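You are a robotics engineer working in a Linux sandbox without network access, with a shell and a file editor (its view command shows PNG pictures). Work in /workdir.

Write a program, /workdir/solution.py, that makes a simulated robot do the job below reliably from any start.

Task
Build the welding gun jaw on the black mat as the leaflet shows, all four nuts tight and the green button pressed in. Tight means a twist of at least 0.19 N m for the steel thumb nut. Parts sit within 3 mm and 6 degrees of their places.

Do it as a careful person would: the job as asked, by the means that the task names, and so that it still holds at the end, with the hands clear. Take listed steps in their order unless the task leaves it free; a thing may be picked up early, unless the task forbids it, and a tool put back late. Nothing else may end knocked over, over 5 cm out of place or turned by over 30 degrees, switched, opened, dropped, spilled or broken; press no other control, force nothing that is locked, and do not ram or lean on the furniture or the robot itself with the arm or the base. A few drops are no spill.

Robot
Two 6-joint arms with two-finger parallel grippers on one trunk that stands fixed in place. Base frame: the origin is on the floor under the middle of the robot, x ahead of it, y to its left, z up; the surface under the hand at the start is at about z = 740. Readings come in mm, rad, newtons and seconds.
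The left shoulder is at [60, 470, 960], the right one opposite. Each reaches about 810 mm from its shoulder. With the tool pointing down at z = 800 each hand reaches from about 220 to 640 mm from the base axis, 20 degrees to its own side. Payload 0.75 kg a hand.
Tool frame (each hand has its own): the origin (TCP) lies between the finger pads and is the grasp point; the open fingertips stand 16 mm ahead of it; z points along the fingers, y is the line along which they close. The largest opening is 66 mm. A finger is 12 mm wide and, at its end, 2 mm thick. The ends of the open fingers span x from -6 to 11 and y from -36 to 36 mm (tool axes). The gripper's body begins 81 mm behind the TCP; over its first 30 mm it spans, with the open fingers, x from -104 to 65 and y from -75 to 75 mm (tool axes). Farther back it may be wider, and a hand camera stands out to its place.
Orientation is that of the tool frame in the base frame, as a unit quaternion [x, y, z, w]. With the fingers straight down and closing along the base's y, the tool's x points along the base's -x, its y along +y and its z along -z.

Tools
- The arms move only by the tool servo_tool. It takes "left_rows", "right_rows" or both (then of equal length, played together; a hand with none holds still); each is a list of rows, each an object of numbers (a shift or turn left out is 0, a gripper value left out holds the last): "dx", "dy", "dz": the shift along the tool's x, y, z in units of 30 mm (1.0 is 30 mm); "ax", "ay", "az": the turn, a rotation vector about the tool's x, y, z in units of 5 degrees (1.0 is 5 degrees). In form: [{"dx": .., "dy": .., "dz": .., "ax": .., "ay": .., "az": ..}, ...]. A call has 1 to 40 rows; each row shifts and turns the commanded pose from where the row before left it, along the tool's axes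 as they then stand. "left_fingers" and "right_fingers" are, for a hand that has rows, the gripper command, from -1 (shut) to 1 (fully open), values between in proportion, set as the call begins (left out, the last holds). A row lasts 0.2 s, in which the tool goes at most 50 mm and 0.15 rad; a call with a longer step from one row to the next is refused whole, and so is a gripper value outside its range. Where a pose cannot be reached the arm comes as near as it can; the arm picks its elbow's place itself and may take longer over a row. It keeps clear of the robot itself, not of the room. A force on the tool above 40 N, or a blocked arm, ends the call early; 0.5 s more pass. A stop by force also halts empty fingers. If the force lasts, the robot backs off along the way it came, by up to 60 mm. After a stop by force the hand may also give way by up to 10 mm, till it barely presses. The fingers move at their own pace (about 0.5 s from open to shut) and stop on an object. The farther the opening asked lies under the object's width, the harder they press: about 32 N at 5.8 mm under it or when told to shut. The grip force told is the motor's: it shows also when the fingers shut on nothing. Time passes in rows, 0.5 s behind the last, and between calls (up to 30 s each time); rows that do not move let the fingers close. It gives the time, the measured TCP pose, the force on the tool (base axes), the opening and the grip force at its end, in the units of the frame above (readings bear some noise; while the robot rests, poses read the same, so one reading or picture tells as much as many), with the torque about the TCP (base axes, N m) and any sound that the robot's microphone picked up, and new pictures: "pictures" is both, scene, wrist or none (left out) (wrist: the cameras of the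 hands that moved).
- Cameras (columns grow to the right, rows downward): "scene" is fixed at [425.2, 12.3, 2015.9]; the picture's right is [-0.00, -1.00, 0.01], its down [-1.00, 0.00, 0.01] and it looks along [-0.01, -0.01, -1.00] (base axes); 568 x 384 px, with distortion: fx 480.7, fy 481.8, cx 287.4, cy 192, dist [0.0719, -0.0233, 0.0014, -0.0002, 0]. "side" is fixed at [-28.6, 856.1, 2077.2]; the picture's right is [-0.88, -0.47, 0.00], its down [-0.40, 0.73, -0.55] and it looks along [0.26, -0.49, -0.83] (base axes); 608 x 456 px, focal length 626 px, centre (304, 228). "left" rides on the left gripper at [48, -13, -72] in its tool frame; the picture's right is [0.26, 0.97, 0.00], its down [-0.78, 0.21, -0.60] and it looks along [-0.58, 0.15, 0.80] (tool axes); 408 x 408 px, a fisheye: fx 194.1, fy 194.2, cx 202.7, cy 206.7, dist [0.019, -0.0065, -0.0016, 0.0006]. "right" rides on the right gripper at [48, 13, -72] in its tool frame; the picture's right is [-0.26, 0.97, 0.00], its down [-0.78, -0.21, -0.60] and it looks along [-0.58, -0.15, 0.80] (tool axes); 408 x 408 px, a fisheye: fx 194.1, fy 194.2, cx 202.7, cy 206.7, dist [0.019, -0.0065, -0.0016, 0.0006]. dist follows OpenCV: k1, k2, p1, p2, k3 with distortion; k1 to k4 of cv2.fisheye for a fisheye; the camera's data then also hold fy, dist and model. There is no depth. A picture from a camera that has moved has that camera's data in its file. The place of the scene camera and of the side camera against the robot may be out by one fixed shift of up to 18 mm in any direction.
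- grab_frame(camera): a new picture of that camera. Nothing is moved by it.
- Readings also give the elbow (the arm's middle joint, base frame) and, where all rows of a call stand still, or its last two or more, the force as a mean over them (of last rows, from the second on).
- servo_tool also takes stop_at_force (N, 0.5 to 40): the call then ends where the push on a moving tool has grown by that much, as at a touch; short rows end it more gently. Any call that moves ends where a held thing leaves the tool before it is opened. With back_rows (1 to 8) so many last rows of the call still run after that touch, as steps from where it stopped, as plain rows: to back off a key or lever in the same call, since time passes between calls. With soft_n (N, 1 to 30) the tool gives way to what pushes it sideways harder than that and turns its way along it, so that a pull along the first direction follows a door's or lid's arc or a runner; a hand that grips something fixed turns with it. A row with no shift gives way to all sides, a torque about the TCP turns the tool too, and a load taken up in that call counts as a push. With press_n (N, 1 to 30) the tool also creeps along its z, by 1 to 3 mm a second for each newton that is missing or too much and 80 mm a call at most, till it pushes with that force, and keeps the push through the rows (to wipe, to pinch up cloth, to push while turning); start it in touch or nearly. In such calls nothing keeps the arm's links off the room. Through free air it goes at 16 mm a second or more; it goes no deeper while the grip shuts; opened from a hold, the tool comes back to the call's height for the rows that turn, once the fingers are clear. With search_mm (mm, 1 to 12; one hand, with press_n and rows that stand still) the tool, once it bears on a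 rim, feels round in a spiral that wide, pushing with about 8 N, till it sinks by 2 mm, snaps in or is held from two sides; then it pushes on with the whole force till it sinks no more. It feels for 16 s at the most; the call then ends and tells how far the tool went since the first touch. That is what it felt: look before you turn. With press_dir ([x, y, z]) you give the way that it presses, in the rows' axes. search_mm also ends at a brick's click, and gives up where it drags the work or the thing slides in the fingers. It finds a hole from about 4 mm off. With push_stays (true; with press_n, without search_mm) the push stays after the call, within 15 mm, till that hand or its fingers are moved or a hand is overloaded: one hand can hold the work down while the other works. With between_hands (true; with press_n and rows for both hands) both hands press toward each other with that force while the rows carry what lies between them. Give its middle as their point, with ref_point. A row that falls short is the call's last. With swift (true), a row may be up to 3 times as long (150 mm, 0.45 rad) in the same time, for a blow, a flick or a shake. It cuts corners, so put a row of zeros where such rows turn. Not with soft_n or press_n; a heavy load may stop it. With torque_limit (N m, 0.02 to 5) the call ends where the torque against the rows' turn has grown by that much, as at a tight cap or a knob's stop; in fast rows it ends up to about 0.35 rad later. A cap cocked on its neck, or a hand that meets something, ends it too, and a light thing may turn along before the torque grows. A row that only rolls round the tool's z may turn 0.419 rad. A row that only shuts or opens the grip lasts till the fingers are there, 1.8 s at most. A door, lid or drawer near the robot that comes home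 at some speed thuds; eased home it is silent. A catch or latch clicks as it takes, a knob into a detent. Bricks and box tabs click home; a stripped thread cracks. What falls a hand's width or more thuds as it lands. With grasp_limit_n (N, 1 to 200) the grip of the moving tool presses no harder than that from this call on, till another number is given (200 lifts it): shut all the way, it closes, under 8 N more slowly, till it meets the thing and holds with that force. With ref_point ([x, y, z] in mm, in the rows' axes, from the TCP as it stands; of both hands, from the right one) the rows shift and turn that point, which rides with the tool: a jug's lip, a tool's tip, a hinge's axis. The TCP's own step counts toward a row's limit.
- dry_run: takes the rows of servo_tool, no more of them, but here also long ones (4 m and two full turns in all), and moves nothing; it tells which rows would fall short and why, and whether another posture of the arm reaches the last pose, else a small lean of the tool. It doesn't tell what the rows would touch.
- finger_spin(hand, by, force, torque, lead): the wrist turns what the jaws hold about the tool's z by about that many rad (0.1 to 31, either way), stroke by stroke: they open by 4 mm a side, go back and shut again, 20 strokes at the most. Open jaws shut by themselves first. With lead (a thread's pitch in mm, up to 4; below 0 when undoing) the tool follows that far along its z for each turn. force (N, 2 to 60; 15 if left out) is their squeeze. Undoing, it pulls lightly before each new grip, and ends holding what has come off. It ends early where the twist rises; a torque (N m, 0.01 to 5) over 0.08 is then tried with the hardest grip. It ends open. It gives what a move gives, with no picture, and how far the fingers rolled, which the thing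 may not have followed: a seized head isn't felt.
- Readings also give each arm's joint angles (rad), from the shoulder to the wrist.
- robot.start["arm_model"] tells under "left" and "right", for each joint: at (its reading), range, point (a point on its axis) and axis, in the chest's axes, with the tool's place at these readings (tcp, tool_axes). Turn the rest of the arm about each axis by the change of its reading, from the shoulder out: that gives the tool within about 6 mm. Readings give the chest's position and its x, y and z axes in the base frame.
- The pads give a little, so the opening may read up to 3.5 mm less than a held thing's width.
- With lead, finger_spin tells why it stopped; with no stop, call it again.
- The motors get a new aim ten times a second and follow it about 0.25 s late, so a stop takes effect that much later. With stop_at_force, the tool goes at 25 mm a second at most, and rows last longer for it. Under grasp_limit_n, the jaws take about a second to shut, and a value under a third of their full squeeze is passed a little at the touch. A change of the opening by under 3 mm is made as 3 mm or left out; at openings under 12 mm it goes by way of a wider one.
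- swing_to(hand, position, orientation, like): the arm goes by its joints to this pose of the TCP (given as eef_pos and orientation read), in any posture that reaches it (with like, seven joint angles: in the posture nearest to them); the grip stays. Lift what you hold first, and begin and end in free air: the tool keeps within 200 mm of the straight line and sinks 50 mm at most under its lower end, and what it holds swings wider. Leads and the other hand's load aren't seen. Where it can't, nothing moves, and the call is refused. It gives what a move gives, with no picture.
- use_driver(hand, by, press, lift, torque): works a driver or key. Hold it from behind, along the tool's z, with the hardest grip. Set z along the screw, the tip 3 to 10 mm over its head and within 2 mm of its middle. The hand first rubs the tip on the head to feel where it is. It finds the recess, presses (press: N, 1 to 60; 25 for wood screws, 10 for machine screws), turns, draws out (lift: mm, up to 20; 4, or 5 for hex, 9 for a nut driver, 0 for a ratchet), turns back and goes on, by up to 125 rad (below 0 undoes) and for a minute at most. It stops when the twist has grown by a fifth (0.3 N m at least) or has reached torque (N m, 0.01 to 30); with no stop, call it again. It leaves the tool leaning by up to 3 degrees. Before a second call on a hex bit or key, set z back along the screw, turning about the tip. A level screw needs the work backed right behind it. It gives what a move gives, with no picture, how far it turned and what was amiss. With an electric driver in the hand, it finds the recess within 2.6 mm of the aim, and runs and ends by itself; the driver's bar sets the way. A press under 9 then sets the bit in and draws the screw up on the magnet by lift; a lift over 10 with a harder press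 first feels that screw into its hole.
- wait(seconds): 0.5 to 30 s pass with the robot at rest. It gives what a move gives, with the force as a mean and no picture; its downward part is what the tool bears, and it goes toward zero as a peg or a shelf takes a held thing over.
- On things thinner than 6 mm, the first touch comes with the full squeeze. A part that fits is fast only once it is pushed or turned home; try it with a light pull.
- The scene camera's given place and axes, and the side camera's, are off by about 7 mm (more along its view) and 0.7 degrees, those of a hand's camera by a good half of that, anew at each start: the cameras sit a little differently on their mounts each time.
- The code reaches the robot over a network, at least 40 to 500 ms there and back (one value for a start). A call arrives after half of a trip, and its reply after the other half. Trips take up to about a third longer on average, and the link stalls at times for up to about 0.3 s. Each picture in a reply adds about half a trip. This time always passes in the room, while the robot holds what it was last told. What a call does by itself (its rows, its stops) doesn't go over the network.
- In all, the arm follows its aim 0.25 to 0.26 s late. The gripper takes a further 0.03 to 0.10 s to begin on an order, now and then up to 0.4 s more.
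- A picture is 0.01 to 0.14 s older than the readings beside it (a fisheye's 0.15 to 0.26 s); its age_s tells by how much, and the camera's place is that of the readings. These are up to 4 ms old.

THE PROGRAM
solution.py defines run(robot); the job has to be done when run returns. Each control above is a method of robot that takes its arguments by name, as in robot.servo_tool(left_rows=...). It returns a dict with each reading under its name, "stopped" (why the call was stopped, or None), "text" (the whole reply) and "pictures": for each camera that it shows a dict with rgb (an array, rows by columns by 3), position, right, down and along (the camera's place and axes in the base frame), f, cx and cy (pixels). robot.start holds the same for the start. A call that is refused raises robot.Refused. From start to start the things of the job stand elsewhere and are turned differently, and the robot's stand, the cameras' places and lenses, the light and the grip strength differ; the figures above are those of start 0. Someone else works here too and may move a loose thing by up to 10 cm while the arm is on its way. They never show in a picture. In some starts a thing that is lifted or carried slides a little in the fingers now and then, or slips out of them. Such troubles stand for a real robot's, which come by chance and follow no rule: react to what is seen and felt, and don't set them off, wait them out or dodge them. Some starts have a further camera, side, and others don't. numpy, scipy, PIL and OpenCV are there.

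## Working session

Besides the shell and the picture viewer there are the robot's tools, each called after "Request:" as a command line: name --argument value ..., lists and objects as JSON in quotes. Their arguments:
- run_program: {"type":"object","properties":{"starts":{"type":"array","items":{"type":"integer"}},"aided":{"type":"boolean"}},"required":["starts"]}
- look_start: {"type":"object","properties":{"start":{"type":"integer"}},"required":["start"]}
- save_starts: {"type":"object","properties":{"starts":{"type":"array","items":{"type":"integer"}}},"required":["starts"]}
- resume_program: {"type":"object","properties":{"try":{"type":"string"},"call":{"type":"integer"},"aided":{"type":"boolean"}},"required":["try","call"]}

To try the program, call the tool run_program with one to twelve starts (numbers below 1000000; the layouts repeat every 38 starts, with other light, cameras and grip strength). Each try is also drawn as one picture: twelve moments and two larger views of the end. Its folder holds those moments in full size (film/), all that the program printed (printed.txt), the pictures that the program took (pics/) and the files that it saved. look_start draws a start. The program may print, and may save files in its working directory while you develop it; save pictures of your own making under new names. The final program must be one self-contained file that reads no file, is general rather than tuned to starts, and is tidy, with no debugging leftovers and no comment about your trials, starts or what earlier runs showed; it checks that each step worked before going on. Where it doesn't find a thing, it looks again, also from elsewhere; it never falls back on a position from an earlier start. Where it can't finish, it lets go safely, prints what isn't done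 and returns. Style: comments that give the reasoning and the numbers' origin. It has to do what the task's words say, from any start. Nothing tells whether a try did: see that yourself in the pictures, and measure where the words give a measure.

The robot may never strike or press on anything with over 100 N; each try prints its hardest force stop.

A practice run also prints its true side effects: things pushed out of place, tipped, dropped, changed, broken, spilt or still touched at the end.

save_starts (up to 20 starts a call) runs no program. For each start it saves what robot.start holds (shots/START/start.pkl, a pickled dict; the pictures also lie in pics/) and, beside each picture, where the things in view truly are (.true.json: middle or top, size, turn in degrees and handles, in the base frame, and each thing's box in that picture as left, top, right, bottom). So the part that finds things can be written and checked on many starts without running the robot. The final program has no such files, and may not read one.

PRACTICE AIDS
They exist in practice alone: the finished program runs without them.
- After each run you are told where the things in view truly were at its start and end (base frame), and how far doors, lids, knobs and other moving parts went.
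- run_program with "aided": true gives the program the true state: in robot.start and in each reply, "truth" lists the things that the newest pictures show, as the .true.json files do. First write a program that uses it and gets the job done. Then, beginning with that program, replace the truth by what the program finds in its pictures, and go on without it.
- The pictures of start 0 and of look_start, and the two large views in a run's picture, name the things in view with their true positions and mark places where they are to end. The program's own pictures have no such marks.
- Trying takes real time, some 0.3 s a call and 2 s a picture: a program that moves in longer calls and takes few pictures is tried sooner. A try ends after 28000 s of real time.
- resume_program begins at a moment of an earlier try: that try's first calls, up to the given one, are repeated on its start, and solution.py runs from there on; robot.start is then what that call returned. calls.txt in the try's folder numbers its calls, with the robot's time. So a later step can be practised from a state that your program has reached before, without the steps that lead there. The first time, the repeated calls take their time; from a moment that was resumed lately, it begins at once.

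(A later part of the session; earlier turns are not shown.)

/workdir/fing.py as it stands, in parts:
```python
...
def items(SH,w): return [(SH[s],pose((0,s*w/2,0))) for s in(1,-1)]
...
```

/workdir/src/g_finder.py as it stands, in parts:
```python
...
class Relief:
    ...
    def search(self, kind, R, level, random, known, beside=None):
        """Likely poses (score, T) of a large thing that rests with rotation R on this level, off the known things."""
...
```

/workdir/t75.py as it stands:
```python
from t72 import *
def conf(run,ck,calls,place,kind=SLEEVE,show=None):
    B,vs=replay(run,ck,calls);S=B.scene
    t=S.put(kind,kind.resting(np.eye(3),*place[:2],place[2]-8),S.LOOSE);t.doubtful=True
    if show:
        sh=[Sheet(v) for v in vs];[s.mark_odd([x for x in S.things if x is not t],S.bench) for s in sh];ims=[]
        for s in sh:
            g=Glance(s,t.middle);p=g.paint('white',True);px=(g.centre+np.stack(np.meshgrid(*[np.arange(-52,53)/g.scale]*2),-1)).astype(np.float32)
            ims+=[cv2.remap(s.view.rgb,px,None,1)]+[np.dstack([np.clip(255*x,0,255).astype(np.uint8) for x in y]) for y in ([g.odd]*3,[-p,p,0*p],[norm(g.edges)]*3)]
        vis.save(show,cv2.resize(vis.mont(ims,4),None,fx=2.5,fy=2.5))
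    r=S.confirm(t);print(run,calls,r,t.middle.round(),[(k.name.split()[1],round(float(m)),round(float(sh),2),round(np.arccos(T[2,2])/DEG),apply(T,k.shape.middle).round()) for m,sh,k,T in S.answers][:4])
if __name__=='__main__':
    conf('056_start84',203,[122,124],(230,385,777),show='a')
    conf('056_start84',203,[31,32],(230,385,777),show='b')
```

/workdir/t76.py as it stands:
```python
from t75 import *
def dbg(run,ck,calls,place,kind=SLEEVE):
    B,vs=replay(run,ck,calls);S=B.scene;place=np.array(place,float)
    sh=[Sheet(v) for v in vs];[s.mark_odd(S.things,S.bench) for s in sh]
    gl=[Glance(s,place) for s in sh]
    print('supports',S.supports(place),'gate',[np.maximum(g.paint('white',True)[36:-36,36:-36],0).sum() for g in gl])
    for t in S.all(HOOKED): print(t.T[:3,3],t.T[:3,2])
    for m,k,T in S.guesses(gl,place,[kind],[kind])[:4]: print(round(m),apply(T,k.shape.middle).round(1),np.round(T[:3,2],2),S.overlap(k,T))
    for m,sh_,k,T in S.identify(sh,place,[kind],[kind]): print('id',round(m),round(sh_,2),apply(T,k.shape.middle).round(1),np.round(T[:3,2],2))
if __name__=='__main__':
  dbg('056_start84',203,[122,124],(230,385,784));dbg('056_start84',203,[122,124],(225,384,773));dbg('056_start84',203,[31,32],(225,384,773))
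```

```bash
cd /workdir; sed -n 1,200p src/h_planner.py
```

```text
# ----------------------------------------------------------------------------------------------
# Planning: where the gripper has room, how to hold a part, and how to get it from here to there
# ----------------------------------------------------------------------------------------------
def draw_heights(heights, corner, shape, T):
    """Raises a map of 1 mm cells to the upper side of a shape."""
    for piece in shape.pieces:
        if piece.planes is not None:
            cloud = apply(T, np.vstack([piece.skin[:, :3], piece.creases[:, :3]]))
            low, high = (np.clip(np.rint(end[:2] - corner).astype(int) + pad, 0, heights.shape) for end, pad in ((cloud.min(0), -5), (cloud.max(0), 6)))
            x, y = np.ogrid[low[0]:high[0], low[1]:high[1]]
            top, bottom = np.inf, -np.inf
            for plane in piece.planes:
                n = T[:3, :3] @ plane[:3]
                level = (plane[3] + n @ T[:3, 3] - n[0] * (x + corner[0]) - n[1] * (y + corner[1])) / (n[2] if abs(n[2]) > 1e-4 else 1e-4)
                top, bottom = (np.minimum(top, level), bottom) if n[2] > -1e-4 else (top, np.maximum(bottom, level))
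            cells = heights[low[0]:high[0], low[1]:high[1]]
            np.maximum(cells, np.where(top > bottom, top, 0), out=cells)


class Ground:
    """The height of everything on the bench. Hands come and go straight up and down, so this is all that they can meet."""
    CORNER, SIZE = np.array([100.0, -750]), (850, 1550)

    def __init__(self, things):
        self.heights = np.full(self.SIZE, TABLE, np.float32)
        for shape, T in [(PLATFORM, np.eye(4))] + [(thing.shape, thing.T) for thing in things]:
            draw_heights(self.heights, self.CORNER, shape, T)
        self.grown = {0: self.heights}

    @classmethod
    def cells(cls, points):
        return np.clip(np.rint(points[:, :2] - cls.CORNER).astype(np.int32), 0, np.int32(cls.SIZE) - 1)

    def under(self, points, margin):
        """The greatest height within margin (mm) of each point."""
        if margin not in self.grown:
            self.grown[margin] = cv2.dilate(self.heights, cv2.getStructuringElement(cv2.MORPH_ELLIPSE if margin < 9 else cv2.MORPH_RECT, (2 * margin + 1,) * 2))
        return self.grown[margin][tuple(self.cells(points).T)]

    def wants(self, arm, T, openings):
        """The gripper's points at T, and how much higher each would have to be to clear the ground."""
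        blade = FINGERS[1].cloud[FINGERS[1].cloud[:, 2] > -25]
        blades = apply(T, np.vstack([(blade + Y * opening / 2) * (1, side, 1) for opening in openings for side in (1, -1)]))
        rest = np.vstack([apply(U, shape.cloud) for shape, U in arm.pieces(max(openings))])
        rest = apply(T, rest[rest[:, 2] <= -25])
        # The blades are placed by sight to a millimetre or two; the rest of the gripper is known less well.
        points = np.vstack([blades, rest])
        return points, np.maximum(np.r_[self.under(blades, 2) + 0.8, self.under(rest, 7) + 5] - points[:, 2], arm.barred(T, points))

    def rise(self, arm, T):
        """How much higher than T the hand, with what it holds, has to be to travel safely."""
        points = apply(T, np.vstack([apply(U, shape.cloud[::3]) for shape, U in arm.pieces(OPEN) + arm.pieces(OPEN / 3)[:2]]))
        wanted = np.maximum(self.under(points, 13) + 18 - points[:, 2], arm.barred(T, points) + 5)
        if arm.held:  # it may swing between the pads; this allows for 20 degrees
            points = apply(T @ arm.held.local, arm.held.shape.cloud[::2])
            wanted = np.r_[wanted, self.under(points, 13) + 14 + 0.35 * norm(points - T[:3, 3]) - points[:, 2]]
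        return wanted.max()

    def route(self, arm, T):
        """Joint readings that take the hand up, across by its joints, and down to T."""
        lifts = np.maximum([self.rise(arm, U) for U in (arm.T, T)], 0.0)
        if arm.held and norm((T - arm.T)[:2, 3]) > 60:  # a load is carried above the tallest thing, known or not
            lifts = np.maximum(lifts, [TABLE + 85 - apply(U @ arm.held.local, arm.held.shape.cloud)[:, 2].min() for U in (arm.T, T)])
        for _ in range(12):
            ends = [arm.within_reach(shifted(U, Z * lift)) for U, lift in zip((arm.T, T), lifts)]
            first, last = (arm.tool.readings_for(end) for end in ends)
            shares = np.linspace(0, 1, int((abs(last - first) * (2, 2, 2, 1, 1, 1)).max() / 0.125) + 2)
            across = first + shares[:, None] * (last - first)
            wanted = max(self.rise(arm, arm.tool.truly(q)) for q in across)
            if wanted < 3:
                down = [arm.tool.readings_for(arm.within_reach(shifted(T, Z * lift))) for lift in np.linspace(lifts[1], 0, int(lifts[1] / 25) + 2)]
                return arm.line(ends[0], step=25) + list(across[1:]) + down[1:]
            heights = np.array([end[2, 3] for end in ends])
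            lifts += np.maximum(heights.min() + min(wanted, 40) + 3 - heights, 0)
        raise Trouble("no way is clear for the hand")


def grips_of(kind, pinches=None):
    """Every way to hold a kind of thing: the tool's pose in the thing's frame, the width, and a cost."""
    pinches = pinches or kind.grips
    if kind.profile:
        z0, z1, width = max(kind.profile, key=lambda step: step[2])
        heights = [(z1 - 8, 0), ((z0 + z1) / 2, 0.06), (z1 - 3.5, 0.3)] if z1 - z0 > 15 else [((z0 + z1) / 2, 0)]
        # Beside a wall or at the end of the reach, the pads may only get at the very end of a part.
        pinches = [pinch(Z * z, width, cost) for z, cost in heights + [(z0 - 1, 1), (z1 + 1, 1)] * (z1 - z0 > 10)]

    def sound(T, width):
        """Whether 3 mm of a turned part's flank lie between the pads, or the fingers are clear of another part's other pieces."""
        if kind.profile:
            x, _, z = apply(inverse(T), np.outer(np.arange(z0 + 0.25, z1, 0.5), Z)).T
            return np.sum((z < TIP_Z - 0.5) & (abs(x - PAD_X) < 5 + 0.2 * (TIP_Z - z))) >= 5
        return not kind.shape.sunk(apply(T, np.vstack([FINGERS[s].cloud[::2] + s * Y * (width / 2 + 2) for s in (1, -1)])), -1.2).any()

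    found = []
    for place, width, cost in pinches:
        for lean in np.arange(-180, 180, 7.5) if kind.profile else np.arange(-52.5, 53, 7.5):
            for turn in (0,) if kind.profile else (0, np.pi):
                for depth in (9, 6.5, 4, 2, 0.7)[::1 + (cost >= 1)]:  # how far the fingertips reach past the point
                    T = place @ pose(R=rot(Y * lean * DEG) @ DOWN @ rot(Z * turn)) @ pose((-PAD_X, 0, depth - TIP_Z))
                    if sound(T, width):
                        found.append((T, width, cost + 0.25 * (1 - depth / 9) ** 2 + 0.2 * (depth < 1)))
    return dict(zip(("T", "width", "cost"), map(np.array, zip(*found))))


def along_pads(T):
    """The way up from a grip along the pads' faces; it is plumb unless the closing axis slopes."""
    return unit(Z - T[2, 1] * T[:3, 1])


def look_alikes(kind, T):
    """The poses in which a thing takes up the same room as at T, including any flipped over."""
    if not kind.profile:
        return np.array([T, T @ flat_pose(0, 0, 0, np.pi)] if kind.two_faced else [T])
    axis = T[:3, 2]
    if abs(axis[2]) < 0.95:  # a lying part is taken with the fingers level, or nearly
        side = unit(np.cross(Z, axis))
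        T, turns = pose(T[:3, 3], np.c_[np.cross(side, axis), side, axis]), np.add.outer((0, 180), (0, 12, -12, 24, -24)).ravel()
    else:
        turns = range(0, 360, 15)
    flips = [np.eye(4), pose(Z * kind.height, rot(Y * np.pi))][:1 + kind.two_faced]
    return np.array([T @ flip @ flat_pose(0, 0, 0, turn * DEG) for flip in flips for turn in turns])


class Stop:
    """One pose of a part on its way, with the cost of each grip there.

    lift: how far the part has to move straight up or down here. drop: how far above it may be let go.
    fussy: the part is to be fitted here, which wants a firm grip and an upright tool.
    """

    def __init__(self, kind, T, lift=30, drop=0, fussy=False, cost=0.0):
        self.T, self.poses, self.lift, self.drop, self.fussy, self.cost = T, look_alikes(kind, T), lift, drop, fussy, cost
        self.mass = kind.mass

    def rate(self, arms, grips, grace=0):
        """Costs by arm, grip and look-alike, from the joints' ranges alone; grace (mm and degrees) eases the limits."""
        self.arms, self.grips, self.grace, self.checked = arms, grips, grace, {}
        self.tools = self.poses @ grips["T"][:, None]
        lifted = self.tools + np.outer(np.r_[Z * self.lift, 0], (0, 0, 0, 1))
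        lean = np.arccos(np.clip(-self.tools[..., 2, 2], -1, 1))
        costs = []
        for arm in arms:
            slack = np.minimum(arm.tool.slack(self.tools), arm.tool.slack(lifted))
            cost = self.cost + (1.5 if self.fussy else 0.25) * (lean / (45 * DEG)) ** 2 + 0.3 * np.exp(-np.maximum(slack, 0) / (7 * DEG))
            cost += 0.02 * abs(arm.tool.solve(self.tools)[..., 5])
            cost += (0.8 if self.fussy else 0.4) * np.maximum(arm.tool.strain(self.tools, self.mass) - arm.heavy, 0)
            for T in arm.tried:  # what has failed once is better done from another side, by 25 degrees or more
                cosine = ((self.tools[..., :3, :3] * T[:3, :3]).sum((-2, -1)) - 1) / 2
                cost += 0.6 * (norm(self.tools[..., :3, 3] - T[:3, 3]) < 40) * np.exp(10 * (cosine - 1))
            cost[self.fussy & (grips["cost"] >= 1)] = np.inf
            costs.append(np.where((slack > (1.5 - grace) * DEG) & (lean < (56 + 2 * grace) * DEG), cost, np.inf))
        self.costs = np.array(costs)
        self.best = self.costs.min(-1)

    def check(self, a, g, judge):
        """Finds the best look-alike for which arm a with grip g truly has room."""
        if (a, g) in self.checked:
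            return False
        best = (np.inf, None)
        for k in np.argsort(self.costs[a, g]):
            if self.costs[a, g, k] >= best[0]:
                break
            extra, choice = judge(self.arms[a], self.tools[g, k], self.grips["width"][g], self.drop + self.grace)
            if self.costs[a, g, k] + extra < best[0]:
                best = (self.costs[a, g, k] + extra, dict(choice, tool=self.tools[g, k], part=self.poses[k], twin=inverse(self.T) @ self.poses[k]))
        self.best[a, g], self.checked[a, g] = best
        return True


class Planner:
    """Plans for one part in the scene as it now is."""
    GRIPS = {}

    def __init__(self, scene, arms, thing, stuck=()):
        """stuck: what has to count as fixed, besides the large things and the work."""
        self.scene, self.arms, self.thing, self.kind = scene, arms, thing, thing.kind
        others = [other for other in scene.things if other is not thing and other not in stuck]
        self.loose = [other for other in others if other.kind in SMALL and not other.built]
        self.ground, self.fixed = Ground([*others, *stuck]), Ground([*(other for other in others if other not in self.loose), *stuck])

    @classmethod
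    def grips(cls, kind):
        if kind not in cls.GRIPS:
            cls.GRIPS[kind] = grips_of(kind)
        return cls.GRIPS[kind]

    def judge(self, arm, T, width, drop):
        """The cost of the gripper's surroundings at T, with the opening, the rise and the small parts to clear away first."""
        best = (np.inf, {})
        for cost, opening in ((0, min(width + 16, OPEN)), (0.15, width + 7)):
            if self.fixed.wants(arm, T, (width, opening))[1].max() <= drop:
                points, wanted = self.ground.wants(arm, T, (width, opening))
                hits = points[wanted > drop, :2]
                blockers = {min(self.loose, key=lambda other: norm(other.middle[:2] - hit) - other.shape.radius) for hit in hits[::1 + len(hits) // 8]}
                rise = float(np.clip(wanted.max(), 0, drop))
                cost += 1.5 * len(blockers) + 0.025 * rise
                if cost < best[0]:
                    best = (cost, dict(opening=opening, rise=rise, blockers=blockers))
```

```bash
cd /workdir; cat > t80.py <<'E'
import re,glob,numpy as np,collections
rows=collections.defaultdict(list)
for f in sorted(glob.glob('runs/05[67]*/log.txt')):
    last=None;kind=None;tilt=None
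    for l in open(f):
        if m:=re.search(r'SEAT \d+ (\w+ \w+)',l): kind=m[1]
        if m:=re.search(r'-> GOAL .*?\] tilt (\d+)',l): tilt=int(m[1])
        if m:=re.search(r'gate ([\d.]+) h ([-\d.]+) miss \[(.*)\]',l): last=(float(m[1]),float(m[2]),np.array(m[3].split(),float),l.split()[0])
        if last and ('RESULT' in l or 'not sit right' in l):
            rows[kind].append((f[9:-8],last[3],round(last[0]-last[1],1),round(np.hypot(*last[2][:2]),1),round(np.hypot(*last[2][2:4]),1),tilt,'RESULT' in l));last=None
for k,r in rows.items():
    a=np.array([x[2:5] for x in r]);print(k,len(r),'depth',np.percentile(a[:,0],[0,10,50]),'miss',np.percentile(a[:,1],[50,90,100]),'tilt',np.percentile(a[:,2],[50,90,100]),[x for x in r if not x[-1]])
print([x for x in rows['thumb nut'] if x[3]>1.5 or x[4]>4 or x[5]>35])
E
python3 t80.py; cat > t81.py <<'E'
from t76 import *
dbg('057_start119',195,[41,42],(276,388,757));conf('057_start119',195,[41,42],(270,388,757),show='a')
E
python3 t81.py
```

```text
brass bush 24 depth [47.5  47.76 48.45] miss [0.55 1.11 1.6 ] tilt [0.65 1.77 3.7 ] []
white sleeve 45 depth [ 5.1  50.44 53.  ] miss [0.5  1.42 2.6 ] tilt [0.6  1.46 7.8 ] []
white washer 42 depth [ 2.8   6.2  15.15] miss [0.8 1.2 1.8] tilt [0.4  0.89 1.8 ] []
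brown strip 42 depth [ 1.7   3.71 15.8 ] miss [0.9 1.5 2.3] tilt [0.4  0.98 3.  ] []
straight arm 21 depth [21.9 22.  23. ] miss [0.8 1.3 1.5] tilt [0.4 2.5 6.4] []
hooked arm 21 depth [21.8 22.6 23.5] miss [0.8 1.6 1.9] tilt [0.4 1.1 5.5] []
air cylinder 21 depth [43.8 44.7 47.4] miss [0.8 1.5 1.8] tilt [1.  1.7 2.8] []
black spacer 21 depth [32.  34.5 36.5] miss [0.6 1.  1.8] tilt [0.5 1.5 5.9] [('start98', '[282', 37.7, np.float64(0.5), np.float64(0.2), 1, False)]
link pin 19 depth [2.9  3.44 4.4 ] miss [0.6  1.56 1.9 ] tilt [1.4  4.34 8.3 ] []
handle plate 19 depth [17.6  17.78 18.1 ] miss [0.9 1.2 1.3] tilt [0.3  0.58 1.3 ] []
brown washer 38 depth [ 5.7   9.96 12.8 ] miss [1.   1.43 4.5 ] tilt [0.7 1.2 4.4] []
thumb nut 75 depth [2.3  2.84 3.4 ] miss [0.6 1.5 4.8] tilt [0.5  1.26 7.9 ] [('start87', '[555', 6.3, np.float64(4.8), np.float64(1.4), 2, False), ('start150', '[655', 3.5, np.float64(3.3), np.float64(7.9), 46, False)]
green button 16 depth [2.8  3.1  3.95] miss [0.65 1.15 1.8 ] tilt [0.4  3.15 4.7 ] []
[('start100', '[678', 4.0, np.float64(0.4), np.float64(1.1), 37, True), ('start103', '[412', 3.2, np.float64(2.6), np.float64(1.5), 30, True), ('start110', '[422', 3.5, np.float64(0.1), np.float64(1.3), 38, True), ('start111', '[381', 2.6, np.float64(0.7), np.float64(1.3), 38, True), ('start82', '[508', 2.8, np.float64(0.3), np.float64(0.1), 37, True), ('start87', '[555', 6.3, np.float64(4.8), np.float64(1.4), 2, False), ('start87', '[947', 3.1, np.float64(0.6), np.float64(1.2), 38, True), ('start93', '[617', 2.8, np.float64(1.8), np.float64(0.5), 0, True), ('start94', '[640', 3.3, np.float64(0.4), np.float64(0.6), 37, True), ('start123', '[610', 3.5, np.float64(0.5), np.float64(0.4), 37, True), ('start128', '[376', 3.3, np.float64(0.7), np.float64(0.9), 37,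 True), ('start140', '[536', 3.1, np.float64(0.4), np.float64(0.3), 52, True), ('start147', '[523', 3.0, np.float64(0.4), np.float64(0.1), 37, True), ('start147', '[586', 2.7, np.float64(0.5), np.float64(1.0), 37, True), ('start150', '[466', 3.1, np.float64(2.6), np.float64(0.2), 7, True), ('start150', '[655', 3.5, np.float64(3.3), np.float64(7.9), 46, False), ('start150', '[865', 3.8, np.float64(1.6), np.float64(0.3), 1, True), ('start150', '[1026', 3.4, np.float64(1.3), np.float64(0.5), 53, True)]
supports [np.float64(5.5), np.float64(17.0)] gate [np.float32(296.1512), np.float32(335.84583)]
[267.43 391.66 739.83] [ 0. -0.  1.]
29 [271.5 383.5 760.4] [0. 0. 1.] 0.1875
27 [271.5 385.  758.3] [-0.75  0.43  0.5 ] 0.2875
17 [271.5 388.  763.2] [-0.87  0.5   0.  ] 0.0
5 [270.  389.5 761.4] [0.53 0.   0.85] 0.0
id 13 0.54 [272.3 385.7 755.7] [-0.66  0.52  0.54]
id 7 0.44 [273.5 388.  762.5] [-0.84  0.38 -0.38]
id 7 0.31 [269.3 383.6 761.5] [ 0. -0.  1.]
[0 0s]   confirm white sleeve False [270. 388. 764.] [('nut', 22, 0.48, 58), ('nut', 21, 0.44, 54), ('nut', 18, 0.44, 33), ('sleeve', 16, 0.48, 1), ('nut', 16, 0.51, 108), ('pin', 15, 0.53, 25)] cpu1.1
057_start119 [41, 42] False [270. 388. 764.] [('nut', 22, 0.48, 58, array([271., 390., 757.])), ('nut', 21, 0.44, 54, array([271., 391., 757.])), ('nut', 18, 0.44, 33, array([274., 392., 755.])), ('sleeve', 16, 0.48, 1, array([272., 389., 755.]))]
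```

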